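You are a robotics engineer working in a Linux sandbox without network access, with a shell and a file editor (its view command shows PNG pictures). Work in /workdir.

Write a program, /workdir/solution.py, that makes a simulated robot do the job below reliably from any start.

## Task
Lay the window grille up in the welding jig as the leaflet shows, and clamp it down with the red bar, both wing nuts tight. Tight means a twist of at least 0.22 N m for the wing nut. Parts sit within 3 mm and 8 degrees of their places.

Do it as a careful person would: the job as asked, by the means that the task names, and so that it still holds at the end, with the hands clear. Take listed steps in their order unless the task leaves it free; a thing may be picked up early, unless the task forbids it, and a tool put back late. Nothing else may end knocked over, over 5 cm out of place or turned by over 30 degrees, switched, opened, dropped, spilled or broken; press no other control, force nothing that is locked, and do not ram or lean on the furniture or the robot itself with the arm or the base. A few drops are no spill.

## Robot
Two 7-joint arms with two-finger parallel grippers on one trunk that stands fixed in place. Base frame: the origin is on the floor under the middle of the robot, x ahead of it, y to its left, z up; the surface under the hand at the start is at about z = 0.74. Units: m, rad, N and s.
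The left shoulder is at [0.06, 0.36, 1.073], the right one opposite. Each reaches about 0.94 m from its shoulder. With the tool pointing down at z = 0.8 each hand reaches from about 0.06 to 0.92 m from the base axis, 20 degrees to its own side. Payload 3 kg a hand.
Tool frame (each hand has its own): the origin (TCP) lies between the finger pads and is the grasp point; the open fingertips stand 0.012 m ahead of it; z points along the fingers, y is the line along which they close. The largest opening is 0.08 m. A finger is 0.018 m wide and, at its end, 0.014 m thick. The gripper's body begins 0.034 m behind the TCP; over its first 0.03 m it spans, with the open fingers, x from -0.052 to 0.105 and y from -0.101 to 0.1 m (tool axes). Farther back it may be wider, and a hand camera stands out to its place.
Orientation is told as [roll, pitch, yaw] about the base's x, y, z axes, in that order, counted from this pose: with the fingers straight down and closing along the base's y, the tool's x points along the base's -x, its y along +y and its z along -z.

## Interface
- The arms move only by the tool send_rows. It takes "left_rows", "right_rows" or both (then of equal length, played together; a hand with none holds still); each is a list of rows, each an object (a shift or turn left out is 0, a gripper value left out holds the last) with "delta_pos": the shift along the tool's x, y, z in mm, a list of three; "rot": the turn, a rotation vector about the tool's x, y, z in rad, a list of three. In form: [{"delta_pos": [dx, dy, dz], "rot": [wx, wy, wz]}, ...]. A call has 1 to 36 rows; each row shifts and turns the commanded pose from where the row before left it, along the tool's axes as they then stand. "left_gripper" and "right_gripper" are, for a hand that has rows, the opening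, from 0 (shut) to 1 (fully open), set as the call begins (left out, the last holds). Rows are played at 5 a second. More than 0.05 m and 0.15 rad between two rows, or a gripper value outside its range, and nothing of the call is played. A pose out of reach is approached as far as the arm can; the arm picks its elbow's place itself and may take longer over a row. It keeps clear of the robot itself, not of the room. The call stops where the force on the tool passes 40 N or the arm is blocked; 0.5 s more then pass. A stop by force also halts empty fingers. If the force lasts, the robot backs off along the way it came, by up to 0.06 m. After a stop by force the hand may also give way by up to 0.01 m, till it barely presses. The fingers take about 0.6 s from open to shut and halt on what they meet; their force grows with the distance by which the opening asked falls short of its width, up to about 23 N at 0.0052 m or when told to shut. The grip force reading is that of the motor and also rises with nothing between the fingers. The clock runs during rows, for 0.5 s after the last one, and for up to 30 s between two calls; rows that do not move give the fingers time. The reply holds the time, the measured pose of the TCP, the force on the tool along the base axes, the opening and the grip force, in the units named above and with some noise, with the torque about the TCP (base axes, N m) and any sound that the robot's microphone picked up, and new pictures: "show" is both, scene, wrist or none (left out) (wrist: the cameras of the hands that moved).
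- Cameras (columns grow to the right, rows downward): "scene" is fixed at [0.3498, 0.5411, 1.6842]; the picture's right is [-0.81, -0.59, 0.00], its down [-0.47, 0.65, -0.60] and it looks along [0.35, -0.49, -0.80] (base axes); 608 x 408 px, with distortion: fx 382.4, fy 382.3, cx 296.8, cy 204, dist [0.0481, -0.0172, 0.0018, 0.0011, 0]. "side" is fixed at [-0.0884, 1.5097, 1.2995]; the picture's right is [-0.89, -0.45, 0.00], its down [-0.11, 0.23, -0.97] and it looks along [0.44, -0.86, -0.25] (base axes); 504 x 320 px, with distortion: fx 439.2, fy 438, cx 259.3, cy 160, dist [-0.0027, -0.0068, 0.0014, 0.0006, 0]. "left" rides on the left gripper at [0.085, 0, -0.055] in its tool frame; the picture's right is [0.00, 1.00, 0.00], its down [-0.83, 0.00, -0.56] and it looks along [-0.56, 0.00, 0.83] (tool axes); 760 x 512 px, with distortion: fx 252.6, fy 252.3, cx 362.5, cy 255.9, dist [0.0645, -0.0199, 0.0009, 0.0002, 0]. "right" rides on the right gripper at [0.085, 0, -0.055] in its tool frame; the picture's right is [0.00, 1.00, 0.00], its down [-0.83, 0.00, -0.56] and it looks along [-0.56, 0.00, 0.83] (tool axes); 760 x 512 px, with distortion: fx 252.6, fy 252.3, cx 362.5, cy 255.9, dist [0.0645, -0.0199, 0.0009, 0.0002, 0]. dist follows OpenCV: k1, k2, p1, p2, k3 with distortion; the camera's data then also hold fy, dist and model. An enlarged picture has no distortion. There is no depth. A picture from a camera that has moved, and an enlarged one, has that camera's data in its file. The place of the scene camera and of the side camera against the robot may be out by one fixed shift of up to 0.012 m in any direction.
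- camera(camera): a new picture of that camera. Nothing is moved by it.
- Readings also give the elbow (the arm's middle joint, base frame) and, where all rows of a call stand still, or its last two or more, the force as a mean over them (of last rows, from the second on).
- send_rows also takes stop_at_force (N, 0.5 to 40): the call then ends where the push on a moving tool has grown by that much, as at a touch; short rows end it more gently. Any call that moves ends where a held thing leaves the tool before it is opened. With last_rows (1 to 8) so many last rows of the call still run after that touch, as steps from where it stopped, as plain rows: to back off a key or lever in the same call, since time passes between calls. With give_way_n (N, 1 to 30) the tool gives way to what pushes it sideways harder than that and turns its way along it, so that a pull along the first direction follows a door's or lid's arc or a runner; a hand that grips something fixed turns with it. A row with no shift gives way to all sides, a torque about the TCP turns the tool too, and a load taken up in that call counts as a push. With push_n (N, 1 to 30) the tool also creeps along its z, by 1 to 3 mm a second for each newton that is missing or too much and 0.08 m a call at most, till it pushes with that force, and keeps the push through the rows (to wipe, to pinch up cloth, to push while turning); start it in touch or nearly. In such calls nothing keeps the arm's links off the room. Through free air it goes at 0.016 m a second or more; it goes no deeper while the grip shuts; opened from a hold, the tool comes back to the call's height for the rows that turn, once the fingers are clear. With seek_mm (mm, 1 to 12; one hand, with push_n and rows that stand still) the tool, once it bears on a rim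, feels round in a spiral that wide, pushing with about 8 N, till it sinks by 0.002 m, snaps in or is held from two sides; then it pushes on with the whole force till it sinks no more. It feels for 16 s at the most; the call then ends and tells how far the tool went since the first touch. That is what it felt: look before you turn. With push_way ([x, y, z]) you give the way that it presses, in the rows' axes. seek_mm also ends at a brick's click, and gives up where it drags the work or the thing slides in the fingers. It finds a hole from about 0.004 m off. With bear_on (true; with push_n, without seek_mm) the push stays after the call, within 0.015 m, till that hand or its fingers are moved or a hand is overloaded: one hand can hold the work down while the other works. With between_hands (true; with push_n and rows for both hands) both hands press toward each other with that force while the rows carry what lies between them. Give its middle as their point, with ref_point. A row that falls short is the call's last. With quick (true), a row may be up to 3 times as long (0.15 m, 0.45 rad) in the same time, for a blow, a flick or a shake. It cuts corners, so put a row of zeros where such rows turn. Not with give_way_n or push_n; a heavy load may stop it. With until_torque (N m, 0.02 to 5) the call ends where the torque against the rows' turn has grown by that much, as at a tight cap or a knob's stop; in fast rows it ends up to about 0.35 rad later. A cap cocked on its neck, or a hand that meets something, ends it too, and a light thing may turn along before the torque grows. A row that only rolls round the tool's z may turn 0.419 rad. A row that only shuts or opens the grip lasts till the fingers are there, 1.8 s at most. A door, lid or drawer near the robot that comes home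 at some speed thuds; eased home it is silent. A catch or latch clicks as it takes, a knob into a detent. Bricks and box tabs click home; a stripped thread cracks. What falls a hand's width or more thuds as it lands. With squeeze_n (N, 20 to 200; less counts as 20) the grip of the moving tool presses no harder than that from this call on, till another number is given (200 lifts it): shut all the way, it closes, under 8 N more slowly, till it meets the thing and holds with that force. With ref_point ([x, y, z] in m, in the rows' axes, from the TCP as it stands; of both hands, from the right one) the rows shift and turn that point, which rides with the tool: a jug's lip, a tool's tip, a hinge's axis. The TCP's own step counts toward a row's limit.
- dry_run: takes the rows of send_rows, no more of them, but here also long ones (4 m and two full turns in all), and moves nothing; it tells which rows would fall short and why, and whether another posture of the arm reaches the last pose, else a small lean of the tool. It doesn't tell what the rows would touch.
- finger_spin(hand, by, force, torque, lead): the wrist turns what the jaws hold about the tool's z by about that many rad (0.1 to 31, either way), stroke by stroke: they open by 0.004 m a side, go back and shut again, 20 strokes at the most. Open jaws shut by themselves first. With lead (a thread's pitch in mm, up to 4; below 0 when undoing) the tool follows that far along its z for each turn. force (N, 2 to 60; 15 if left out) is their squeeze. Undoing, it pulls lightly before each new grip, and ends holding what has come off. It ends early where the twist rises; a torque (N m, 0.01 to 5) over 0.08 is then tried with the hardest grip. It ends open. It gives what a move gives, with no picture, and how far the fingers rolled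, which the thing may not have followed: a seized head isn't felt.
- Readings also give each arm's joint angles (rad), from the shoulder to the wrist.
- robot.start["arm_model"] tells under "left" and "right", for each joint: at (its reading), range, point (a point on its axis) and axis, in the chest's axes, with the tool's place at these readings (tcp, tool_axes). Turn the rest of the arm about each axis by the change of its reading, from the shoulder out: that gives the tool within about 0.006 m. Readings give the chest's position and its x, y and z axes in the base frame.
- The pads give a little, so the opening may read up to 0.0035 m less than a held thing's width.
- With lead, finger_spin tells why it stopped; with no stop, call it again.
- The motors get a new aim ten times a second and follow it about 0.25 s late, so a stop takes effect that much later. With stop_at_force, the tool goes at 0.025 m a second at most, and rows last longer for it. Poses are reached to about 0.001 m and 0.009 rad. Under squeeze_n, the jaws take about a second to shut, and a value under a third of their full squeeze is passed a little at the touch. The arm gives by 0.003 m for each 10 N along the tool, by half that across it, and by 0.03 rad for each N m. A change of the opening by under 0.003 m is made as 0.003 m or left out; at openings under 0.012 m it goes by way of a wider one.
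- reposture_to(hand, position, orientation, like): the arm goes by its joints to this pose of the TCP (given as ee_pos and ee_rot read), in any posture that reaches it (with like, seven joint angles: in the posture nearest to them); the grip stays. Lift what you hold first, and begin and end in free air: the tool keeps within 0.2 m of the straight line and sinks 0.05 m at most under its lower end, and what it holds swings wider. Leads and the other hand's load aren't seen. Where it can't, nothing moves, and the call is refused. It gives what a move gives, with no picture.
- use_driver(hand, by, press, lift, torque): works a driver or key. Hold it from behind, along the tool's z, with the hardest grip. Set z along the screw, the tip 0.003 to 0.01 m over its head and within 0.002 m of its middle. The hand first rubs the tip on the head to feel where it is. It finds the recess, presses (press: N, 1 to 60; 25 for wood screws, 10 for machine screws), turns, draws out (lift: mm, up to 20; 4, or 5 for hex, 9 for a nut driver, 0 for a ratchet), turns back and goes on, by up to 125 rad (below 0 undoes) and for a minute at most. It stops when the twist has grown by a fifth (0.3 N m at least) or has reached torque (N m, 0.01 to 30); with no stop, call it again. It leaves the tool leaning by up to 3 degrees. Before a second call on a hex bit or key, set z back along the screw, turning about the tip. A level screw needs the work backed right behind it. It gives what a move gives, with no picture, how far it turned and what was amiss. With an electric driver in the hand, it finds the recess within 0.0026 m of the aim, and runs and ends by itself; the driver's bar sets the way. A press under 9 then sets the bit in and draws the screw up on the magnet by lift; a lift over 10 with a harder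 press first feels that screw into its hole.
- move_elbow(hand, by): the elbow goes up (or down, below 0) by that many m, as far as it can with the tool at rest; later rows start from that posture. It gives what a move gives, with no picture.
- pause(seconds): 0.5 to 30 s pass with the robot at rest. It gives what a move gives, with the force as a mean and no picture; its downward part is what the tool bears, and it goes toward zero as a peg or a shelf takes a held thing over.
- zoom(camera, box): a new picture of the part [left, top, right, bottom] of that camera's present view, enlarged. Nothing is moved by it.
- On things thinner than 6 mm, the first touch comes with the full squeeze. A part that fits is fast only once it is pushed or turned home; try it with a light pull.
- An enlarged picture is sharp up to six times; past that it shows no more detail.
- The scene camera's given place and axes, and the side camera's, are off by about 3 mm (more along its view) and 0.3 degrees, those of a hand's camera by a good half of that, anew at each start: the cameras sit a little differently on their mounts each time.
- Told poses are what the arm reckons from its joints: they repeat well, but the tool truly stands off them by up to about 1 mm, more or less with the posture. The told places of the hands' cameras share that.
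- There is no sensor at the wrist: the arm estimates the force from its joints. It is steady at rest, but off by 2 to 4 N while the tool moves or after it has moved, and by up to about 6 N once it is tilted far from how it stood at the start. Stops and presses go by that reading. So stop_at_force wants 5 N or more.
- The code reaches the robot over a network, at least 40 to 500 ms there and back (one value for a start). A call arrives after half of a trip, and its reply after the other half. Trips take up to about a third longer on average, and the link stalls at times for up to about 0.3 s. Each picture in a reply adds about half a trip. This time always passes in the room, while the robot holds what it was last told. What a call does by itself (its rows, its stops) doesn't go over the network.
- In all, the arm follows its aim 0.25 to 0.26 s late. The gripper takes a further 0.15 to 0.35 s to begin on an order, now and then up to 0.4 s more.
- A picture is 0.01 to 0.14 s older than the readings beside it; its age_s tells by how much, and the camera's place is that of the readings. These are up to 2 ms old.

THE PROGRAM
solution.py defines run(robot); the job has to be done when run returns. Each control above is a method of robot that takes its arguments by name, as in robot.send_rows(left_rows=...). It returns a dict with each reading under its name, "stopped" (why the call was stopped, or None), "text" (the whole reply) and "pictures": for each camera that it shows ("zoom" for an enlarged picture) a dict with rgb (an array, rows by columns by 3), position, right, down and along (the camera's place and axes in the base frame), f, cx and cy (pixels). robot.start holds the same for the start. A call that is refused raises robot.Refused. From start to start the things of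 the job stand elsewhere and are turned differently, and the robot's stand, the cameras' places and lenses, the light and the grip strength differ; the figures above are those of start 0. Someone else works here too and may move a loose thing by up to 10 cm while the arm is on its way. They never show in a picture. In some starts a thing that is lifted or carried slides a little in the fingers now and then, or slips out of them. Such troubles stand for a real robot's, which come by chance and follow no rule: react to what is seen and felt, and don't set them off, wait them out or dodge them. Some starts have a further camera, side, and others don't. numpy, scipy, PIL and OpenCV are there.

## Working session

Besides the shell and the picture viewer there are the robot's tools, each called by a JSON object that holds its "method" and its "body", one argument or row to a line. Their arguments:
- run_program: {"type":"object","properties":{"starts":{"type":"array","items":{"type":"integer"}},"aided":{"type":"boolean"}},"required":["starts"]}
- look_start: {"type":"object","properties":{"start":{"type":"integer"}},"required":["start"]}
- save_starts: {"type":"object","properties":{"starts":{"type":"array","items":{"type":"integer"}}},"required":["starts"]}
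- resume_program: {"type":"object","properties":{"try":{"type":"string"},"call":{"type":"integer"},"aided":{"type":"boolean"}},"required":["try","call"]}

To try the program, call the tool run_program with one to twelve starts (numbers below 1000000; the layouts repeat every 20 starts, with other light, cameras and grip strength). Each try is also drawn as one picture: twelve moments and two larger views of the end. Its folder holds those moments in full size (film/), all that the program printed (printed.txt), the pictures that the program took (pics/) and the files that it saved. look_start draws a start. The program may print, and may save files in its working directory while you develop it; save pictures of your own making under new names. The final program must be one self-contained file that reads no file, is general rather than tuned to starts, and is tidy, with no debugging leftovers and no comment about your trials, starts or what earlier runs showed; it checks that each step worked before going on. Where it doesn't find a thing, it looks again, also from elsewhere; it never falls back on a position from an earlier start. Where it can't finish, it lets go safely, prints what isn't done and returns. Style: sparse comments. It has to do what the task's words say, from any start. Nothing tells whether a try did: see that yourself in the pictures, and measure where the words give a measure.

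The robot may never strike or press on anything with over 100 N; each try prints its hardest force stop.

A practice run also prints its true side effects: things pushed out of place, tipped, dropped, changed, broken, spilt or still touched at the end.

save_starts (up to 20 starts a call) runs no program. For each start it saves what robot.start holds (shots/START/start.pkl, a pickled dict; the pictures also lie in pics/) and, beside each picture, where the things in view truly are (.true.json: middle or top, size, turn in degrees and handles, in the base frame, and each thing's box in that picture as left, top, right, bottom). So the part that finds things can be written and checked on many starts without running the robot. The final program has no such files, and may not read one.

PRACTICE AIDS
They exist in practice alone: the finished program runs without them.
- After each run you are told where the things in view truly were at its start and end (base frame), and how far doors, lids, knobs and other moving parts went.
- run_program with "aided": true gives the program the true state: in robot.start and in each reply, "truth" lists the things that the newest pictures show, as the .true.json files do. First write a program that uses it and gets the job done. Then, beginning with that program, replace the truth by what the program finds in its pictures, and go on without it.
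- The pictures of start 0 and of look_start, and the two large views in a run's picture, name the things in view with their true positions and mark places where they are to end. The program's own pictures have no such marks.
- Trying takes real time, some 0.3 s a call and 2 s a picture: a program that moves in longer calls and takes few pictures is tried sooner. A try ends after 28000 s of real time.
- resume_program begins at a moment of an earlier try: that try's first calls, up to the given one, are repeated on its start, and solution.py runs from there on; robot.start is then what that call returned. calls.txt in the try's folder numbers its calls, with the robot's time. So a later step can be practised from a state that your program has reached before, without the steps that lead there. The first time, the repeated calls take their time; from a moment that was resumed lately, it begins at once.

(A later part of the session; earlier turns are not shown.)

```bash
cd /workdir && cat src/25_detect.py
```

```text
# ---------------------------------------------------------------- finding things

ENOUGH_COLOUR = {'iron': 0.75, 'red': 0.7, 'brass': 0.55, 'steel': 0.4}


@dataclass(eq=False)
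class Part:
    shape: Shape
    pose: np.ndarray
    score: float = 1.0
    view: View = None

    @property
    def at(self):
        return self.pose[:3, 3]

    def distance(self, points):
        return self.shape.distance(apply(inv(self.pose), points))


def outside(box, q):
    """How far the points lie outside a rectangle of the jig's frame."""
    return np.maximum(box[0] - q[..., :2], q[..., :2] - box[1]).max(-1)


def ground(q, shrink=0.0):
    return np.where(outside(PLATE, q) < -shrink, 0, np.where(outside(BOARD, q) < -shrink, BOARD_TOP, TABLE_TOP))


def set_down(shape, T, jig):
    q = apply(inv(jig) @ T, shape.points)
    return moved(T, UP * (ground(q) - q[:, 2]).max())


def heights_on_ray(shape, T, view, jig):
    """The poses along the line of sight in which the part meets the ground, its edges taken as up to 3 mm off."""
    poses = np.tile(T, (90, 1, 1))
    poses[:, :3, 3] = view.on_level(view.project(T[:3, 3]), T[2, 3] + np.linspace(20, -25, 90)[:, None] * MM)
    q = apply_each(inv(jig) @ poses, shape.points[::2])
    return [poses[k] for k in {(ground(q, shrink) > q[..., 2]).any(1).argmax() for shrink in (0, 3 * MM)}]


def tilt_of(T):
    return np.arccos(np.clip(T[2, 2], -1, 1))


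def levelled(T):
    return moved(T, turn=lean_onto(T[:3, 2], UP))


def face_up(shape, T):
    return max((T @ S for S in shape.symmetries), key=lambda U: round(U[2, 2], 6))


def ramp(values, low, high):
    return np.clip((values - low) / (high - low), 0, 1)


def is_blue(log):
    return (log[..., 2] - log[..., 0] > 0.15) & (log[..., 1] - log[..., 0] > 0.1) & (log[..., 2] - log[..., 1] > -0.02)


def is_green(log):
    return (log[..., 1] - log[..., 0] > 0.2) & (log[..., 1] - log[..., 2] > 0.06)


def colour_maps(view, jig):
    """For each colour of part, how much each pixel looks like it."""
    scale = view.scale(view.on_level(view.size / 2, jig[2, 3]))

    def square(size):
        return np.ones((int(size * scale) | 1,) * 2, np.uint8)

    def without(extremes, layer, size):
        return cv2.morphologyEx(cv2.GaussianBlur(layer, (0, 0), 2), extremes, square(size))

    red, yellow, light = view.log[..., 0] - view.log[..., 1], view.log[..., 1] - view.log[..., 2], view.log.max(2)
    blue, cloth = is_blue(view.log), cv2.dilate(is_green(view.log).astype(np.uint8), square(3 * MM)) > 0
    free = (view.hidden == 0) & ~cloth & (view.cover([([LEAFLET_AREA], jig)]) == 0)
    v, u = (index[::37] for index in np.nonzero(free & ~blue))
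    on_table = outside(BOARD, apply(inv(jig), view.on_level(np.c_[u, v], jig[2, 3] + BOARD_TOP))) > 0
    warm = red + yellow
    wood = max(np.percentile(np.r_[yellow[v, u] + 0.12 * on_table, 0.3], 60), 0.25)
    table = max(np.percentile(np.r_[warm[v, u] - 0.12 * ~on_table, 0.35], 60), 0.22)
    light = np.where(cloth, np.median(light), light)
    darker = without(cv2.MORPH_CLOSE, light, 0.07) - light
    plain = ramp(red, -0.2, -0.1) * ramp(red, 0.36, 0.24) * ramp(yellow, wood + 0.1, wood - 0.05)
    grey = np.maximum(ramp(without(cv2.MORPH_CLOSE, warm, 0.04) - warm, 0.08, 0.2),
                      cv2.dilate(blue.astype(np.uint8), square(0.04)))
    grey = grey * plain * ramp(warm - table, -0.04, -0.14) * ramp(warm - table, -0.58, -0.48)
    grey = cv2.morphologyEx(grey.astype(np.float32), cv2.MORPH_OPEN, square(2 * MM))
    around = cv2.medianBlur(view.rgb[::6, ::6].mean(2).astype(np.uint8), int(0.015 * scale) | 1)
    glare = view.log.mean(2) - np.log(cv2.resize(around, tuple(view.size)) + 20.0)
    maps = {'iron': np.maximum(plain * ramp(darker, 0.25, 0.55), grey),
            'steel': grey * ramp(darker, 1.0, 0.7) * (view.cover([(POSTS, jig)], 2) == 0),
            'brass': np.maximum(ramp(yellow, wood + 0.08, wood + 0.18),
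                                ramp(glare, 0.1, 0.2) * ramp(light, 5.42, 5.52) * ramp(yellow, 0.0, 0.06)),
            'red': ramp(red - without(cv2.MORPH_OPEN, red, 0.05), 0.04, 0.09) * ramp(red - yellow, 0.06, 0.15)}
    return {colour: (m * free).astype(np.float32) for colour, m in maps.items()}


@functools.lru_cache(3)
def edge_maps(view, spread):
    """For eight directions, whether an edge runs across it within so many pixels."""
    maps = []
    for angle in np.arange(8) * np.pi / 8:
        c, s = np.float32(np.cos(angle)), np.float32(np.sin(angle))
        edge = norm(view.slope[0] * c + view.slope[1] * s) - 1.5 * norm(view.slope[1] * c - view.slope[0] * s)
        across = np.zeros((3, 3), np.uint8)
        for k in (-1, 0, 1):
            across[1 + round(k * s), 1 + round(k * c)] = 1
        edge = ramp(edge, 0.008, 0.04) * (edge >= cv2.dilate(edge, across))
        edge = cv2.dilate(edge, np.ones((2 * max(round(spread), 1) + 1,) * 2, np.uint8))
        maps.append(cv2.GaussianBlur(edge, (0, 0), max(spread / 2, 0.6)))
    return np.array(maps)


def edge_pixels(shape, poses, view, chosen):
    """Where these marks fall in the picture, and the direction across each."""
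    points = shape.points[chosen]
    a, b = (view.project(apply_each(poses, p)) for p in (points, points + shape.tangents[chosen] * MM))
    return a, np.round(np.arctan2((b - a)[..., 1], (b - a)[..., 0]) / (np.pi / 8) + 4).astype(int) % 8


@functools.cache
def few_marks(shape, eye, count):
    seen = np.flatnonzero(shape.seen_from(np.array(eye)))
    return seen[np.linspace(0, len(seen) - 1, count).astype(int)]


def marks_for(shape, T, view, count):
    eye = (view.eye - T[:3, 3]) @ T[:3, :3]
    cell = 0.04 if norm(eye) > 0.2 else 0.02
    return few_marks(shape, tuple(np.round(eye / cell) * cell), count)


@functools.cache
def toppled(shape):
    """The turns in which the part can rest other than on its face."""
    hull = ConvexHull(shape.corners)
    heights = -(hull.equations[:, :3] @ shape.body.mean(0) + hull.equations[:, 3])
    downs = [-UP]
    for i in np.argsort(heights):
        down = hull.equations[i, :3]
        foot = shape.body.mean(0) + down * heights[i]
        if (hull.equations @ np.r_[foot, 1]).max() < 0.1 * MM and all(
                other @ S[:3, :3] @ down < 0.94 for other in downs for S in shape.symmetries):
            downs.append(down)
    return [pose(turn=lean_onto(down, -UP)) for down in downs[1:]]


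def leans(shape, spot, jig):
    """The ways in which a part at this spot may lean."""
    q = apply(inv(jig), spot)
    ways = [s * np.eye(3)[i] for i in (0, 1) for s, edge in zip((-1, 1), BOARD[:, i])
            if -12 * MM < s * (q[i] - edge) and outside(BOARD, q) < shape.radius + 5 * MM]
    if len(ways) == 2:
        ways.append(unit(ways[0] + ways[1]))
    angles = (15, 28, 40) if shape.radius < 0.028 else (15,) if shape.radius < 0.06 else ()
    return [np.eye(4)] + [pose(turn=np.cross(UP, jig[:3, :3] @ way) * a * DEG) for way in ways for a in angles]


def match(shape, view, colour, edges, box, jig, rests):
    """The resting poses in which the shape best matches the picture, its middle within the box of pixels."""
    x, y, w, h = box
    middle = np.array([x + w // 2, y + h // 2])
    spot = view.on_level(middle, jig[2, 3])
    scale = view.scale(spot)
    if max(w, h) > 0.18 * view.focal[0]:
        halves = ([(x, y, w // 2, h), (x + w // 2, y, w - w // 2, h)] if w > h else
                  [(x, y, w, h // 2), (x, y + h // 2, w, h - h // 2)])
        return [found for half in halves for found in match(shape, view, colour, edges, half, jig, rests)]
    poses = []
    for rest in rests:
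        upright = rest[2, 2] > 0.99
        period = 2 * np.pi / (sum(S[2, 2] > 0.99 for S in shape.symmetries) if upright else 1)
        spins = np.array([flat(0, 0, 0, yaw) for yaw in np.arange(0, period, 2.2 * MM / shape.radius)])
        poses += [pose(spot) @ lean @ spins @ rest for lean in (leans(shape, spot, jig) if upright else [np.eye(4)])]
    poses = np.concatenate(poses)
    q = apply_each(inv(jig) @ poses, shape.points[::3])
    poses[:, :3, 3] = view.on_level(middle, spot[2] + (ground(q) - q[..., 2]).max(1, keepdims=True))

    def cells(pixels):
        return np.round(pixels).astype(int) @ [1, view.size[0]]

    stride = max(round(1.6 * MM * scale), 1)
    places = lattice(np.arange(x, x + w, stride), np.arange(y, y + h, stride))
    at, body = cells(places), cells(view.project(apply_each(poses, shape.sparse[:40])) - middle)
    i, j = np.nonzero(sum(colour.take(at[:, None] + body[:, k], mode='clip') for k in range(6))
                      > 4.2 * ENOUGH_COLOUR[shape.colour])
    tint = colour.take(at[i, None] + body[j], mode='clip').mean(1) / ENOUGH_COLOUR[shape.colour]
    i, j, tint = i[tint > 0.8], j[tint > 0.8], tint[tint > 0.8]
    if not len(i):
        return []
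    used, j = np.unique(j, return_inverse=True)
    poses = poses[used]
    pixels, layer = edge_pixels(shape, poses, view, np.array([marks_for(shape, T, view, 70) for T in poses]))
    outline = cells(pixels - middle) + layer * colour.size
    scores = edges.take(at[i, None] + outline[j], mode='clip').mean(1) * np.minimum(tint, 1.1)
    found = []
    while len(found) < 3 and scores.max() > 0.35:
        k = scores.argmax()
        T = poses[j[k]].copy()
        T[:3, 3] = view.on_level(places[i[k]], T[2, 3])
        found.append((scores[k], T))
        apart = np.abs(poses[:, :3, :3] - T[:3, :3]).max((1, 2)) * shape.radius
        scores[(norm(places[i] - places[i[k]]) < 0.25 * shape.radius * scale) & (apart[j] < 5 * MM)] = 0
    return found


def nudges(*ranges):
    """Steps along and about x, y and z; each range is a pair of limit and count."""
    steps = lattice(*(np.linspace(-limit, limit, count) for limit, count in ranges))
    poses = np.tile(np.eye(4), (len(steps), 1, 1))
    poses[:, :3, :3], poses[:, :3, 3] = Rotation.from_rotvec(steps[:, 3:]).as_matrix(), steps[:, :3]
    return poses


def about(T, steps):
    return pose(T[:3, 3]) @ steps @ pose(-T[:3, 3]) @ T


def best_of(shape, poses, view, edges):
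    """Of these poses, the one whose edges match the picture best."""
    middle = poses[len(poses) // 2]
    pixels, layer = edge_pixels(shape, poses, view, marks_for(shape, middle, view, 160))
    inside = view.shows(pixels)
    cell = np.where(inside[..., None], pixels + 0.5, 0).astype(int)
    scores = np.where(inside, edges[layer, cell[..., 1], cell[..., 0]], 0.3).mean(1)
    return poses[(scores - 0.5 * norm(poses[:, :3, 3] - middle[:3, 3])).argmax()]


def slid(shape, T, view, edges):
    """A bar shifted along its length to where its ends match."""
    return best_of(shape, T @ nudges((20 * MM, 67), *[(0, 1)] * 5), view, edges) if shape in BARS else T


def track(shape, poses, view, sigma):
    """Fits a part from the best of these poses."""
    edges = edge_maps(view, round(0.6 * MM * view.scale(poses[len(poses) // 2, :3, 3])))
    return fit(shape, slid(shape, best_of(shape, poses, view, edges), view, edges), [view], sigma, (1.5, 0.8, 0.5))


def find_again(part, view):
    """Fits a loose part in a close view. If it fits badly, it may lean otherwise or lie higher than it seemed."""
    shape, level = part.shape, tilt_of(part.pose) < DEG
    spin = (2 * MM / shape.radius, 5)
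    steps = nudges((5 * MM, 11), (5 * MM, 11), (0, 1) if level else (2 * MM, 3), (0, 1), (0, 1), spin)
    seen = track(shape, about(part.pose, steps), view, (3, 3, 0.5, 0.02, 0.02, 5) if level else (3, 3, 1, 4, 4, 5))
    if level and seen.score > (0.72 if shape in BARS else 0.85):
        return seen
    ray = unit(part.view.eye - part.at)
    axes = flat(0, 0, 0, yaw_of(part.pose))[:3, :2].T * [[24 * DEG], [min(24 * DEG, 12 * MM / shape.radius)]]
    steps = nudges((3 * MM, 5), (3 * MM, 5), (0, 1), (0, 1), (0, 1), (spin[0], 3))
    steps = np.concatenate([pose(ray * up * MM) @ steps for up in range(-4, 15, 3)])
    wide = max((track(shape, about(moved(part.pose, turn=tilt @ axes), steps), view, (3, 3, 2, 6, 6, 6))
                for tilt in lattice(*[np.linspace(-1, 1, 5)] * 2)), key=lambda result: result.score)
    if wide.score > max(seen.score + 0.06, 0.76):
        seen = wide
    elif level:
        return seen
    both = fit(shape, seen.pose, [view, part.view], (5, 5, 5, 6, 6, 6))
    return fit(shape, both.pose, [view], (3, 3, 0.3, 1, 1, 3), (1.2, 0.7)) if both.score > 0.65 else seen


def with_end_found(shape, T, view):
    """The bar shifted so that its nearer end lies on the first sharp edge across its top, or None."""
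    side, xs = np.sign(apply(inv(T), view.eye)[0]), np.arange(-14, 14, 0.1) * MM
    points = lattice(side * (shape.high[0] + xs), np.linspace(-4, 4, 17) * MM, [shape.high[2]])
    pixels = view.project(apply(T, points)).reshape(len(xs), -1, 2)
    profile = sample(view.log, pixels)
    step = norm(np.median(profile[6:] - profile[:-6], axis=1)) * view.shows(pixels[6:]).all(1)
    if step.max() < 0.06:
        return None
    first = (step > 0.06).argmax()
    return T @ pose((side * xs[3 + first + step[first:first + 7].argmax()], 0, 0))


def fit_resting(shape, T, view, jig, others=()):
    """Fits a part that lies somewhere; on clear, even ground it is taken to lie flat."""
    free = fit(shape, T, [view], (5, 5, 2, 6, 6, 10))
    up = max((free.pose[:3, :3] @ S[:3, :3] @ rest[2, :3] for S in shape.symmetries
              for rest in [np.eye(4)] + toppled(shape)), key=lambda z: z[2])
    level = min(heights_on_ray(shape, moved(free.pose, turn=lean_onto(up, UP)), view, jig), key=lambda U: U[2, 3])
    level = fit(shape, level, [view], (5, 5, 0.4, 0.02, 0.02, 10))
    q, own = apply(inv(jig) @ level.pose, shape.points), apply(level.pose, shape.body)
    borne = q[:, 2].min() < ground(q.mean(0), 2 * MM) + 3 * MM
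    clear = outside(PLATE, q).min() > 0 and all(p.distance(own).min() > 0 for p in others)
    return level if level.score > free.score - (0.25 if borne and clear else 0.04 if borne else 0) else free


def ripple(T, view):
    """How strongly the brightness comes and goes along the middle of a bar."""
    pixels = view.project(apply(T, lattice(np.arange(-45, 45) * MM, [0], [0])))
    light = sample(view.log, pixels[None])[0].mean(1)
    shown = view.shows(pixels)
    swings = np.abs(light[6:-6] - (light[:-12] + light[12:]) / 2)[shown[6:-6] & shown[:-12] & shown[12:]]
    return np.median(swings) if len(swings) else 0.0


def likeness(shape, T, view, colours):
    """How well the part's colour and texture show where it would lie, from 0 to 1."""
    pixels = view.project(apply(T, shape.sparse))
    shown = view.shows(pixels)
    if shown.mean() < 0.85 or (shape in (RAIL, PLAIN, TWISTED) and (ripple(T, view) > 0.06) != (shape is TWISTED)):
        return 0.0
    return min(sample(colours[shape.colour], pixels[None, shown]).mean() / ENOUGH_COLOUR[shape.colour], 1) ** 2


def patches(view, mask, jig):
    """Boxes of pixels round the patches that are large enough for a part, with their extent."""
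    mask = cv2.morphologyEx(mask.astype(np.uint8), cv2.MORPH_OPEN, np.ones((2, 2)))
    mask = cv2.morphologyEx(mask, cv2.MORPH_CLOSE, np.ones((7, 7)))
    for x, y, w, h, area in cv2.connectedComponentsWithStats(mask)[2][1:]:
        spot = view.on_level((x + w / 2, y + h / 2), jig[2, 3])
        scale = view.scale(spot)
        if 100 * MM ** 2 < area / scale ** 2 < 0.03 and outside(BOARD, apply(inv(jig), spot)) < 0.3:
            grow = int(6 * MM * scale)
            left, top = max(x - grow, 0), max(y - grow, 0)
            right, bottom = np.minimum((x + w + grow, y + h + grow), view.size)
            yield (left, top, right - left, bottom - top), np.hypot(w, h) / scale


def find_parts(view, jig, known=(), placed=(), shapes=SHAPES):
    """The loose parts in a view from above. Known ones are looked for where they were first."""
    colours = colour_maps(view, jig)
    spread = MM * view.scale(view.on_level(view.size / 2, jig[2, 3]))
    rough, fine, parts, searched = edge_maps(view, 1.3 * spread), edge_maps(view, 0.5 * spread), [], set()

    def judged(shape, T):
        steps = nudges((2 * MM, 7), (2 * MM, 7), (0, 1), (0, 1), (0, 1), (1.6 * MM / shape.radius, 5))
        T = best_of(shape, about(T, steps), view, fine)
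        if shape in BARS:
            T = slid(shape, T, view, fine)
        else:
            steps = nudges((1.5 * MM, 3), (1.5 * MM, 3), (0, 1), (10 * DEG, 5), (10 * DEG, 5), (0, 1))
            T = best_of(shape, about(T, steps), view, fine)
        result = fit_resting(shape, T, view, jig, [*parts, *placed])
        score = result.score * likeness(shape, result.pose, view, colours)
        return Part(shape, face_up(shape, result.pose), score, view)

    def accept(candidates):
        for part in sorted(candidates, key=lambda p: -p.score * p.shape.radius ** 0.4):
            own = apply(part.pose, part.shape.sparse)
            if part.score > 0.6 and all((p.distance(own) < MM).mean() < 0.1 for p in [*parts, *placed]):
                parts.append(part)

    def search(shape, box, upright):
        found = match(shape, view, colours[shape.colour], rough, box, jig, [np.eye(4)] if upright else toppled(shape))
        found.sort(key=lambda pair: -pair[0])
        return [judged(shape, U) for score, T in found[:4] if score > 0.8 * found[0][0]
                for U in heights_on_ray(shape, T, view, jig)]

    accept([judged(p.shape, p.pose) for p in known if view.shows(view.project(p.at))])
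    for upright, colour in itertools.product((True, True, False), ('red', 'iron', 'brass', 'steel')):
        taken = view.cover([(p.shape.prisms, p.pose) for p in [*parts, *placed]], round(4 * spread))
        for box, extent in patches(view, (colours[colour] > 0.5) & (taken == 0), jig):
            if (upright, colour, box) not in searched:
                searched.add((upright, colour, box))
                accept([part for shape in shapes
                        if shape.colour == colour and extent > shape.radius * (0.7 if shape is NUT else 1.3)
                        and (upright or (shape.radius < 0.06 and extent < 4 * shape.radius))
                        for part in search(shape, box, upright)])
    return parts


def cloth_in(view, jig):
    """Points on the rag, at the height where it stops giving way."""
    grid = apply(jig, lattice(np.arange(-0.4, 0.4, 3 * MM), np.arange(-0.75, 0.75, 3 * MM), [TABLE_TOP + 26 * MM]))
    green = cv2.morphologyEx(is_green(view.log).astype(np.uint8), cv2.MORPH_OPEN, np.ones((9, 9), np.uint8))
    return grid[view.shows(view.project(grid), 1 - green)]


def plate_in(views, z, cell):
    """The blue plate as these views show it at height z: its middle, the yaw of its short side and its sides."""
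    xs, ys = np.arange(0.25, 1.1, cell), np.arange(-0.7, 0.7, cell)
    grid = lattice(xs, ys, [z]).reshape(len(xs), len(ys), 3)
    blue = 0
    for view in views:
        pixels = view.project(grid)
        blue = blue + (is_blue(sample(view.log, pixels)) & view.shows(pixels)).astype(np.uint8)
    blue = cv2.morphologyEx((blue >= min(len(views), 2)).astype(np.uint8), cv2.MORPH_CLOSE, np.ones((5, 5)))
    blue = cv2.morphologyEx(blue, cv2.MORPH_OPEN, np.ones((5, 5)))
    outlines = cv2.findContours(np.ascontiguousarray(blue.T), cv2.RETR_EXTERNAL, cv2.CHAIN_APPROX_SIMPLE)[0]
    if not outlines:
        return None
    middle, sides, angle = cv2.minAreaRect(max(outlines, key=cv2.contourArea))
    yaw = (angle + (90 if sides[0] > sides[1] else 0)) * DEG
    return np.r_[np.array(middle) * cell + [xs[0], ys[0]], z], yaw, np.sort(sides) * cell


def fit_jig(view, middle, yaw, sides):
    depth = np.sqrt(np.prod(PLATE[1] - PLATE[0]) / max(np.prod(sides), 1e-4))
    guesses = [flat(*(view.eye + (middle - view.eye) * k), yaw + turn) @ pose(-np.r_[PLATE.mean(0), 0])
               for turn in (0, np.pi) for k in (1, depth)]
    return max((fit(DRAWING, T, [view], (10, 10, 10, 0.01, 0.01, 3), (5, 2.5, 1.2, 0.7)) for T in guesses),
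               key=lambda result: result.score)
```

```bash
cd /workdir && cat src/30_arm.py
```

```text
# ---------------------------------------------------------------- arms

STILL, DOWN = np.eye(4), np.diag([-1.0, 1.0, -1.0, 1.0])
CAMERA = pose((0.085, 0, -0.055), (0, -np.arctan2(0.085, 0.125), 0)) @ pose(turn=(0, 0, np.pi / 2))
FULL_OPENING, FINGER_TIP, FINGER_HALF_WIDTH, FINGER_THICKNESS = 80 * MM, 11.7 * MM, 8.8 * MM, 14.3 * MM
UPPER_ARM, FOREARM, FOREARM_CRANK, WRIST_OFFSET, HAND_LENGTH = 0.3266, 0.3928, 12.1 * DEG, 0.088, 0.207
FINGER_SIDE = np.array([(-0.5, 11.7), (14.3, 11.7), (14.3, -5), (26.5, -24), (26.5, -34), (11, -34), (11, -23),
                        (17, -23), (7, -6), (-0.5, -6)])
FINGERS = [Prism([FINGER_SIDE * [s, 1]], -8.8, 8.8, pose(turn=unit(np.ones(3)) * 120 * DEG)) for s in (1, -1)]


def tool_at(point, yaw=0.0, pitch=0.0):
    return flat(*point, yaw) @ pose(turn=(0, pitch, 0)) @ DOWN


def finger_marks(width):
    """Edges of the dark pads, and for each the direction away from the pad."""
    points, tangents, outward = [], [], []
    for s in (1, -1):
        face = width / 2 / MM
        for p, t, out in [(lattice([8.75], [s * (face + 9.45)], np.linspace(-3, 7, 16)), (0, 0, 1), (0, s, 0)),
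                          (lattice(np.linspace(-6, 6, 16), [s * (face + 8.15)], [-5.3]), (1, 0, 0), (0, s, -1)),
                          (lattice([8.75], s * (face + np.linspace(1, 8, 8)), [10.0]), (0, 1, 0), (0, 0, 1))]:
            points += list(p * MM)
            tangents += [t] * len(p)
            outward += [out] * len(p)
    return Marks(np.array(points), np.array(tangents, float)), np.array(outward, float)


class Linkage:
    """An arm's joints, to foresee where its elbow goes."""

    def __init__(self, model, chest):
        self.zero, self.axes = np.array(model['at']), unit(np.array(model['axis']))
        self.points, self.limits = np.add(model['point'], chest), np.array(model['range'])
        self.tool = pose(np.add(model['tcp'], chest), Rotation.from_matrix(model['tool_axes']).inv().as_rotvec())

    def at(self, angles):
        """The tool's pose, and the joints' places and axes."""
        T, points, axes = np.eye(4), [], []
        for point, axis, angle in zip(self.points, self.axes, angles - self.zero):
            points.append(apply(T, point))
            axes.append(T[:3, :3] @ axis)
            T = T @ pose(point, axis * angle) @ pose(-point)
        return T @ self.tool, np.array(points), np.array(axes)

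    def follow(self, angles, path):
        """The angles and the joints' places along a path of the tool, with the joints moving as little as they can."""
        states = []
        for goal in path:
            for _ in range(3):
                tool, points, axes = self.at(angles)
                J = np.c_[np.cross(axes, tool[:3, 3] - points), axes].T
                error = np.r_[goal[:3, 3] - tool[:3, 3], turn_between(tool, goal)]
                angles = angles + np.clip(J.T @ np.linalg.solve(J @ J.T + 1e-4 * np.eye(6), error), -0.3, 0.3)
            states.append((angles, points))
        return [np.array(column) for column in zip(*states)]


class Arm:
    def __init__(self, robot, name):
        self.robot, self.name = robot, name
        self.side = 1 if name == 'left' else -1
        start = robot.start
        self.shoulder = np.array(start['chest position']) + [0.06, 0.36 * self.side, 0]
        self.linkage = Linkage(start['arm_model'][name], start['chest position'])
        self.lens = View(robot.camera(camera=name)['pictures'][name])
        self.mount = np.eye(4)
        self.frame = np.eye(4)
        self.bias = np.zeros(3)
        self.border = 0.0
        self.load = None
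        self.read(start)

    def read(self, reply, steps=None):
        """Takes in a reply. The aim is the commanded pose, which the arm misses a little each time."""
        self.reply = reply
        turn = Rotation.from_euler('xyz', reply[self.name + '_ee_rot']).as_rotvec()
        self.told = pose(reply[self.name + '_ee_pos'], turn) @ DOWN
        self.width = reply[self.name + '_width']
        self.force = np.array(reply[self.name + '_force'])
        self.angles = np.array(reply[self.name + '_joint angles'])
        self.tool = self.frame @ moved(self.told, self.bias)
        aim = functools.reduce(np.matmul, steps, self.aim) if steps else self.told
        self.aim = moved(aim, (self.told - aim)[:3, 3] / 4, turn_between(aim, self.told) / 4)

    # -- kinematics

    def middle_yaw(self, T):
        d = T[..., :3, 3] - self.shoulder
        return np.arctan2(d[..., 1], d[..., 0]) - self.side * 45 * DEG

    def roll(self, T):
        """How far the last joint stands from the middle of its range."""
        R = (T @ DOWN)[..., :3, :3]
        yaw = np.arctan2(R[..., 1, 0] - R[..., 0, 1], R[..., 0, 0] + R[..., 1, 1])
        return (yaw - self.middle_yaw(T) + np.pi) % (2 * np.pi) - np.pi

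    def slack(self, T):
        """How much farther the arm could stretch from these tool poses."""
        axis = T[..., :3, 2]
        d = T[..., :3, 3] - HAND_LENGTH * axis - self.shoulder
        along = (d * axis).sum(-1)
        return UPPER_ARM + FOREARM - np.hypot(norm(d - along[..., None] * axis) - WRIST_OFFSET, along)

    def wrist_bend(self, T):
        """How much steeper than the forearm the tool points."""
        axis, span = T[..., :3, 2], UPPER_ARM + FOREARM - np.maximum(self.slack(T), MM)
        d = T[..., :3, 3] - HAND_LENGTH * axis - self.shoulder
        steepness = np.arctan2(-axis[..., 2], (axis[..., :2] * unit(d[..., :2])).sum(-1))
        rise = np.arcsin(np.clip((d[..., 2] - WRIST_OFFSET * np.cos(steepness)) / span, -1, 1))
        fall = np.arccos(np.clip((span ** 2 + FOREARM ** 2 - UPPER_ARM ** 2) / (2 * span * FOREARM), -1, 1))
        return steepness - fall + rise - FOREARM_CRANK

    def postures(self, T):
        """Joint angles that reach this pose, with the elbow more or less to either side."""
        d = T[:3, 3] - self.shoulder
        first, last = -self.side * np.arctan2(d[1], d[0]), self.linkage.limits[6].mean() + self.side * self.roll(T)
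        return [self.linkage.follow(np.array([first + swing, 0.5, -swing, 1.9, 0, 0.7, last]), [T] * 4)[0][-1]
                for swing in np.linspace(-0.6, 1.2, 7)]

    def path(self, goals, speed, start=None):
        """Poses one row apart that ease from the present pose through the goals."""
        poses = [self.frame @ moved(self.aim, self.bias) if start is None else start]
        for goal in goals:
            a, b = (np.r_[T[:3, 3], lean_onto(-UP, T[:3, 2]), self.middle_yaw(T) + self.roll(T)]
                    for T in (poses[-1], goal))
            d = b - a
            if np.abs(d).max() < 1e-5:
                continue
            rows = int(np.ceil(max(norm(d[:3]) / (speed / 5), (norm(d[3:6]) + abs(d[6])) / 0.14, 1)))
            shares = np.r_[0.5, np.ones(rows - 1), 0.5] if rows > 1 else np.ones(1)
            for q in a + np.cumsum(shares / rows)[:, None] * d:
                poses.append(pose(q[:3], q[3:6]) @ flat(0, 0, 0, q[6]) @ DOWN)
        return poses

    # -- motion

    def play(self, steps, opening=None, **options):
        """Returns whether all steps were played in full."""
        if opening is not None:
            options[self.name + '_gripper'] = float(np.clip(opening / FULL_OPENING, 0, 1))
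        for batch in (steps[i:i + 36] for i in range(0, len(steps), 36)):
            rows = [{'delta_pos': (T[:3, 3] / MM).tolist(), 'rot': turn_between(STILL, T).tolist()} for T in batch]
            reply = self.robot.send_rows(**{self.name + '_rows': rows}, **options)
            whole = not reply['stopped'] and 'out of reach' not in reply['text']
            self.read(reply, batch if whole else None)
            if not whole:
                return False
        return True

    def go(self, *goals, speed=0.2, opening=None, **options):
        poses = self.path(goals, speed)
        return self.play([inv(a) @ b for a, b in zip(poses, poses[1:])] + [STILL] * 2, opening, **options)

    def reposture(self, angles):
        with contextlib.suppress(self.robot.Refused):
            self.read(self.robot.reposture_to(hand=self.name, position=self.reply[self.name + '_ee_pos'],
                                              orientation=self.reply[self.name + '_ee_rot'], like=angles.tolist()))

    def grip(self, opening):
        self.play([STILL] * 5, opening)

    # -- camera

    def look(self, points, margin=0.0):
        """An enlarged picture that takes in these points."""
        self.lens.pose = self.tool @ CAMERA
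        pixels, size = self.lens.project(points), self.lens.size
        border = margin * self.lens.scale(np.mean(points, axis=0))
        low, high = np.clip(pixels.min(0) - border, 0, size), np.clip(pixels.max(0) + border, 0, size)
        half = size / 2 * np.clip(((high - low) / size).max(), 1 / 5, 1)
        middle = np.clip((low + high) / 2, half, size - half)
        box = [int(round(v)) for v in np.r_[middle - half, middle + half]]
        view = View(self.robot.zoom(camera=self.name, box=box)['pictures']['zoom'], self.mount)
        tool = view.pose @ inv(CAMERA @ self.mount)
        self.bias = tool[:3, 3] - self.told[:3, 3]
        self.tool, view.pose = self.frame @ tool, self.frame @ view.pose
        view.hidden = view.cover([([finger], self.tool @ pose((0, s * self.width / 2, 0)))
                                  for finger, s in zip(FINGERS, (1, -1))], 3)
        view.hidden[max(0, int(view.project(apply(self.tool, [0.02, 0, -0.031]))[1])):] = 1
        return view

    def calibrate(self):
        """Finds how the camera sits on its mount from where it sees the open fingers."""
        marks, outward = finger_marks(FULL_OPENING)
        view = self.look(apply(self.tool, marks.points), 10 * MM)
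        shifts = lattice(*[np.arange(-7, 7.1, 0.5) * MM] * 3)
        grey = view.log.mean(2)
        light, dark = (sample(grey, view.project(apply(self.tool, marks.points + s * outward) + shifts[:, None]))
                       for s in (0.5 * MM, -0.5 * MM))
        guess = moved(self.tool, shifts[np.clip(light - dark, -0.8, 0.8).sum(1).argmax()])
        seen = fit(marks, guess, [view], (3, 3, 3, 0.01, 0.01, 0.01), (1, 0.5), [view.blank()])
        if seen.score > 0.7:
            self.mount = self.mount @ inv(view.pose) @ self.tool @ inv(seen.pose) @ view.pose
        return seen.score > 0.7

    def correct(self, view, error):
        self.frame, self.tool, view.pose = (inv(error) @ T for T in (self.frame, self.tool, view.pose))

    def vantage(self, target, distance, yaw=0.0, least_slant=0):
        """The tool pose whose camera looks down on the target as steeply as the arm's reach allows."""
        for slant in np.arange(least_slant, 50, 2) * DEG:
            eye = target + distance * np.array([-np.sin(slant) * np.cos(yaw), -np.sin(slant) * np.sin(yaw),
                                                np.cos(slant)])
            T = tool_at(eye, yaw, 19 * DEG - slant) @ pose(-CAMERA[:3, 3])
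            if self.slack(T) > 20 * MM:
                break
        return T
```

```bash
cd /workdir && cat src/40_plan.py
```

```text
# ---------------------------------------------------------------- planning

@dataclass
class Grip:
    """A way to hold a part: the point between the jaws and their width in mm, their direction in degrees."""
    point: tuple
    angle: float
    width: float
    cost: float = 0.0
    firm: bool = True
    above: float = 6.0
    bites: tuple = (12,)


def wall_grips(line, cost):
    points, tangents = along_line(line * MM, 8 * MM, closed=False)
    return [Grip((*p / MM, 0), np.arctan2(t[1], t[0]) / DEG + 90, 3, cost + norm(p) / 0.03, firm=False)
            for p, t in zip(points, tangents)]


def bar_grips(shape):
    _, half_width, half_height = shape.high / MM
    return [Grip((x, 0, 0), 90, 2 * half_width, min((x / 30) ** 2, 3 + abs(x) / 20), abs(x) < 45, half_height)
            for x in np.arange(-54, 55, 6)]


SHALLOW, ANY_BITE = (5.5, 7), (5.5, 7, 12)
GRIPS = {shape: bar_grips(shape) for shape in BARS} | {
    SCROLL: [Grip((0, 2.3, 0), 90, 51.5, bites=SHALLOW), Grip((0, -8.5, 0), 0, 16)] + wall_grips(SCROLL_LINE, 1),
    RING: [Grip((0, 0, 0), a, 56, bites=SHALLOW) for a in range(0, 180, 20)] + wall_grips(circle(26), 1),
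    DIAMOND: [Grip((0, 0, 0), a, 39, bites=ANY_BITE) for a in (45, 135)]
    + [Grip((12.75 * i, 12.75 * j, 0), 45 * i * j, 3, 1.5, firm=False) for i in (1, -1) for j in (1, -1)],
    SPEAR: [Grip((x, 0, 0), a, width, cost, bites=ANY_BITE) for x, a, width, cost in
            [(0, 59, 20.6, 0), (0, 121, 20.6, 0), (0, 90, 24, 0.8), (-17, 90, 12, 0.5), (0, 0, 40, 1)]],
    NUT: [Grip((0, 0, 10), 0, 40, above=3), Grip((0, 0, 0), 90, 18, 1.5, firm=False)],
}
FINGER_SKINS = [finger.skin(4.5 * MM) for finger in FINGERS]
HAND_SKIN = np.vstack([Prism([rectangle(*box[:4])], *box[4:]).skin(spacing * MM) for box, spacing in [
    ((-20, 20, -101, 101, -105, -34), 14), ((-52, -20, -22, 22, -85, -47), 14), ((70, 111, -14, 14, -86, -50), 14),
    ((-55, 55, -55, 55, -230, -105), 40)]])
PAD = lattice(np.linspace(-8.3, 8.3, 18), [0], np.linspace(-5.5, 11.2, 18)) * MM


def finger_skin(opening):
    return np.vstack([skin + [0, s * opening / 2, 0] for skin, s in zip(FINGER_SKINS, (1, -1))])


class Room:
    """A map of how high things stand on the table, in the jig's frame."""
    CORNER, CELLS = np.array([-0.5, -0.8]), np.array([950, 1600])

    def __init__(self, jig, obstacles, failures=()):
        self.into, self.failures = inv(jig), failures
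        heights = self.fixtures().copy()
        for points in obstacles:
            q = apply(self.into, points)
            np.maximum.at(heights, self.cells(q), q[:, 2])
        self.near, self.wide = (cv2.dilate(heights, np.ones((n, n), np.uint8)) for n in (3, 15))

    @classmethod
    def cells(cls, q):
        return tuple(np.clip(np.round((q[:, :2] - cls.CORNER) / MM), 0, cls.CELLS - 1).astype(int).T)

    @classmethod
    @functools.cache
    def fixtures(cls):
        q = lattice(*map(np.arange, cls.CELLS)) * MM + cls.CORNER
        leaflet = np.minimum(3 * (q[:, 0] - LEAFLET_FOOT), 0.3) * (np.abs(q[:, 1]) < LEAFLET_HALF_WIDTH)
        heights = np.maximum(ground(q), TABLE_TOP + leaflet)
        heights[(outside(PLATE, q) < 7 * MM) & (np.abs(q[:, None] - PLATE).min(1).max(1) < 22 * MM)] = 2 * MM
        heights[(q[:, 0] > BACK_WALL) | (q[:, 1] < SIDE_WALL)] = 2
        heights = heights.reshape(cls.CELLS).astype(np.float32)
        posts = np.vstack([post.skin(MM) for post in POSTS])
        np.maximum.at(heights, cls.cells(posts), posts[:, 2])
        return heights

    def depth(self, points, wide=False):
        q = apply(self.into, points)
        return ((self.wide if wide else self.near)[self.cells(q)] - q[:, 2]).max()

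    def failures_near(self, T):
        """How often a grip like this one has failed."""
        return sum(norm((T - U)[:3, 3]) < 10 * MM and abs(T[:3, 1] @ U[:3, 1]) > 0.95 for U in self.failures)

    def rise(self, T, opening):
        """How much higher the tool must be for the hand to touch nothing."""
        return max(self.depth(apply(T, finger_skin(opening))) + MM, self.depth(apply(T, HAND_SKIN), True) + 5 * MM)


@dataclass
class Plan:
    cost: float
    arm: Arm
    part: Part
    grip: Grip
    hold: np.ndarray
    opening: float
    goal: np.ndarray


Hold = collections.namedtuple('Hold', 'grip tool pitch bite firm')


@functools.cache
def pad_offset(pitch, bite):
    """The tool's pose, in a frame on the part's top with z down, when its pads reach this far below the top."""
    T = pose(turn=(0, pitch * DEG, 0))
    pad = apply(T, PAD)
    lowest = pad[:, 2].max() + 0.5 * MM
    return moved(T, (-pad[pad[:, 2] > lowest - bite * MM, 0].mean(), 0, bite * MM - lowest))


def weakness(pitch, bite):
    return (pitch / 30) ** 2 + 2 * np.maximum(1 - bite / (10 + 4 * np.abs(pitch) / 40), 0) ** 1.5


def holds_for(part, deep=False):
    """The ways to take the part; each tool pose is in the part's frame."""
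    holds, into, upright = [], inv(part.pose), tilt_of(part.pose) < 50 * DEG
    for grip in GRIPS[part.shape]:
        axis = part.pose[:3, :2] @ [np.cos(grip.angle * DEG), np.sin(grip.angle * DEG)]
        for square in (True, False):
            if not (upright and abs(axis[2]) < 0.35 if square else abs(axis[2]) < 0.7
                    and (abs(axis[2]) > 0.1 or not upright)):
                continue
            y, z = (axis, -part.pose[:3, 2]) if square else (unit(axis * [1, 1, 0]), -UP)
            for s in (1, -1):
                top = pose(apply(part.pose, np.array(grip.point) * MM) - z * grip.above * MM)
                top[:3, :3] = np.c_[np.cross(s * y, z), s * y, z]
                holds += [Hold(grip, into @ top @ pad_offset(pitch, bite), pitch, bite, grip.firm and square)
                          for pitch in range(-45, 46, 5) for bite in ((12,) if deep else grip.bites)]
    return holds


def strain(arm, T):
    """A cost for tool poses near the arm's limits, infinite beyond them."""
    slack, roll = arm.slack(T), np.abs(arm.roll(T)) / (150 * DEG)
    cost = np.maximum(1 - slack / (15 * MM), 0) + 0.3 * roll ** 4
    own_side = (arm.side * (apply_each(T, np.outer([0, -HAND_LENGTH], UP))[..., 1] - arm.border) > 0).all(-1)
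    able = (slack > 2 * MM) & (roll < 1) & (T[..., 2, 2] < -0.55) & (arm.wrist_bend(T) > 6 * DEG)
    return np.where(able & own_side, cost, np.inf)


def try_hold(part, hold, room):
    """The hold made shallower as far as the surroundings demand: extra cost, tool in the part's frame, opening."""
    best, down = (np.inf, None, None), (hold.tool @ pose(turn=(0, -hold.pitch * DEG, 0)))[:3, 2]
    doubt = 0.8 * room.failures_near(part.pose @ hold.tool) if room else 0
    for play, cost in ((6, 0), (4, 0.05), (2.5, 0.3), (1.5, 0.8)):
        opening = (hold.grip.width + 2 * play) * MM
        rise = max(room.rise(part.pose @ hold.tool, opening), 0) if room else 0
        tool, bite = moved(hold.tool, -down * rise), hold.bite - rise / MM
        cost += doubt + weakness(hold.pitch, bite) - weakness(hold.pitch, hold.bite)
        if bite > 4 and cost < best[0] and part.shape.distance(apply(tool, finger_skin(opening))).min() > 0.4 * play * MM:
            best = cost, tool, opening
            if rise == 0:
                break
    return best


def cheapest(bounds, finish, limit=np.inf):
    """The cheapest plan, trying index pairs in the order of the lower bounds of their costs."""
    best = None
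    for k in np.argsort(bounds, axis=None)[:2500]:
        if bounds.flat[k] >= limit:
            break
        plan = finish(bounds.flat[k], *np.unravel_index(k, bounds.shape))
        if plan and plan.cost < limit:
            best, limit = plan, plan.cost
    return best


def release_opening(grip):
    return (grip.width + 4) * MM


def ways_to_lie(shape, place):
    """The poses in which the part may be let go at its place, each with a cost. Square bars may be rolled."""
    spins = [S for S in shape.symmetries if S[2, 2] > 0.99]
    if shape is NUT:
        spins = [moved(S, UP * THREAD_TRAVEL) for S in turns(24)]
    rolls = np.arange(-25, 26, 5) * DEG if shape in (RAIL, PLAIN, TWISTED) else [0.0]
    return (np.array([moved(place @ S @ pose(turn=(r, 0, 0)), UP * 6 * MM * (np.cos(r) + abs(np.sin(r)) - 1))
                      for S in spins for r in rolls]), np.array([abs(r) / (8 * DEG) for _ in spins for r in rolls]))


def blindness(shape, tool):
    """A cost for how poorly the camera sees the nearer end of a held bar, or the hole in it."""
    if shape not in BARS:
        return 0.0
    camera = tool @ CAMERA
    end = [np.sign(camera[0, 3]) * (STUD_SPAN * MM if shape is CLAMP else shape.high[0]), 0, shape.high[2]]
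    ray = unit(end - camera[:3, 3])
    in_view = ray @ camera[:3, 1] > -0.64 and (end - camera[:3, 3]) @ camera[:3, 2] > 22 * MM
    return 4 * ray[0] ** 2 if in_view else np.inf


def plan_direct(arm, part, place, room, pick_room, limit=np.inf):
    """The best plan that takes the part straight to its place; without a pick_room, taking it is free."""
    holds = [h for h in holds_for(part) if h.firm and (part.shape not in (CLAMP, NUT) or h.pitch == 0)]
    if not holds:
        return None
    tools = np.array([h.tool for h in holds])
    goals, goal_costs = ways_to_lie(part.shape, place)
    puts = goals[None] @ tools[:, None]
    bounds = strain(arm, puts) + goal_costs
    bounds += [[h.grip.cost + weakness(h.pitch, h.bite) + blindness(part.shape, h.tool)] for h in holds]
    if pick_room:
        bounds += 0.5 * strain(arm, part.pose @ tools)[:, None]
    if part.shape is NUT:
        bounds[(arm.roll(puts) < 50 * DEG) | (arm.slack(puts) < 15 * MM)] = np.inf
    tried = functools.cache(lambda i: try_hold(part, holds[i], pick_room))

    def finish(bound, i, j):
        cost, tool, opening = tried(i)
        if tool is not None:
            fall = max(room.rise(goals[j] @ tool, release_opening(holds[i].grip)) / MM, 0)
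            if fall < 11:
                return Plan(bound + cost + 0.1 * fall + 0.5 * max(fall - 7, 0), arm, part, holds[i].grip, tool, opening,
                            goals[j])

    return cheapest(bounds, finish, limit)


def put_down_poses(shape, tools, spot, jig):
    """For each hold, tool poses that set the part down at the spot, and the part's poses then."""
    turned = np.array([tool_at(spot, yaw * DEG, pitch * DEG)
                       for yaw in range(0, 360, 20) for pitch in range(-55, 56, 5)])
    goals = turned[None] @ inv(tools)[:, None]
    lowest = (goals[..., 2, :3] @ shape.corners[ConvexHull(shape.corners).vertices].T).min(-1)
    goals[..., :3, 3] = spot + UP * (jig[2, 3] + ground(apply(inv(jig), spot)) - spot[2] - lowest)[..., None]
    return goals @ tools[:, None], goals


def awkwardness(shape, goals, place):
    """A cost for leaving the part tilted, or turned away from how it is to lie."""
    upright = goals[..., 2, 2] if shape is NUT else np.abs(goals[..., 2, 2])
    along = goals[..., :3, 0] @ place[:3, 0]
    turned = 1 - along if shape in (SCROLL, SPEAR) else 1 - np.abs(goals[..., 1, 0]) if shape in BARS else 0
    return (np.arccos(np.clip(upright, -1, 1)) / (15 * DEG)) + (8 if shape in BARS else 0.3) * turned


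def plan_fetch(arm, part, place, spot, jig, room, limit=np.inf):
    """The best plan that lays the part at a free spot, as upright as one turn of the hand can make it."""
    holds = holds_for(part, deep=True)
    if not holds:
        return None
    costs = strain(arm, part.pose @ np.array([h.tool for h in holds]))
    costs += [h.grip.cost + weakness(h.pitch, h.bite) for h in holds]
    tried = []
    for i in np.argsort(costs)[:min(np.isfinite(costs).sum(), 600)]:
        cost, tool, opening = try_hold(part, holds[i], room)
        if tool is not None:
            tried.append((costs[i] + cost, holds[i].grip, tool, opening))
        if len(tried) == 60:
            break
    if not tried:
        return None
    puts, goals = put_down_poses(part.shape, np.array([t[2] for t in tried]), spot, jig)
    bounds = strain(arm, puts) + awkwardness(part.shape, goals, place) + [[t[0]] for t in tried]

    def finish(bound, i, j):
        _, grip, tool, opening = tried[i]
        fall = max(room.rise(puts[i, j], opening) / MM, 0)
        if fall < 6:
            return Plan(bound + 0.1 * fall, arm, part, grip, tool, opening, goals[i, j])

    return cheapest(bounds, finish, limit)


def way_out(arm, part, way, room):
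    """How far the part has to slide this way until it can be gripped, or None if something is in its path."""
    holds = [h for h in holds_for(part, deep=True) if h.pitch == 0 and h.grip.firm]
    core = apply(part.pose, 0.7 * part.shape.sparse)
    for length in np.arange(0.02, 0.26, 0.015):
        there = Part(part.shape, moved(part.pose, way * length))
        if room.depth(core + way * (length + 0.015 + 0.3 * part.shape.radius)) > 0:
            return None
        for hold in holds:
            cost, _, opening = try_hold(there, hold, room)
            if cost + strain(arm, there.pose @ hold.tool) < 1 and opening / MM > hold.grip.width + 7:
                return length + 0.015
    return None


def plan_shoves(arm, part, room):
    """Ways to push a hemmed-in part into the open with shut fingers: cost, first and last tool pose."""
    corners, skin = apply(part.pose, part.shape.corners), finger_skin(0)
    bottom, top = corners[:, 2].min(), corners[:, 2].max()
    outward = unit((part.at - arm.shoulder) * [1, 1, 0])
    for angle in yaw_of(part.pose) + np.arange(0, 360, 180 if part.shape in BARS else 30) * DEG:
        way = flat(0, 0, 0, angle)[:3, 0]
        length = way_out(arm, part, way, room)
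        for quarter, lean, aside in itertools.product(range(4), range(0, 31, 5), (0, -4, 4)) if length else ():
            T = moved(tool_at(part.at, angle + quarter * np.pi / 2), np.cross(UP, way) * aside * MM,
                      np.cross(outward, UP) * lean * DEG)
            T = raised(T, bottom + 2.5 * MM - apply(T, skin)[:, 2].min())
            tips = apply(T, skin)
            start = moved(T, way * ((corners @ way).min() - (tips[tips[:, 2] < top + MM] @ way).max() - 7 * MM))
            end = moved(start, way * (length + 7 * MM))
            cost = strain(arm, start) + strain(arm, end) + length / 0.1 + way @ outward
            cost += lean / 15 + abs(aside) / 4 - quarter % 2
            if np.isfinite(cost):
                rise = max(0, *(room.rise(moved(start, way * s), 0) for s in np.arange(0, length + 0.02, 0.015)))
                if rise < top - bottom - 6 * MM:
                    yield cost + rise / (3 * MM), raised(start, rise), raised(end, rise)
```

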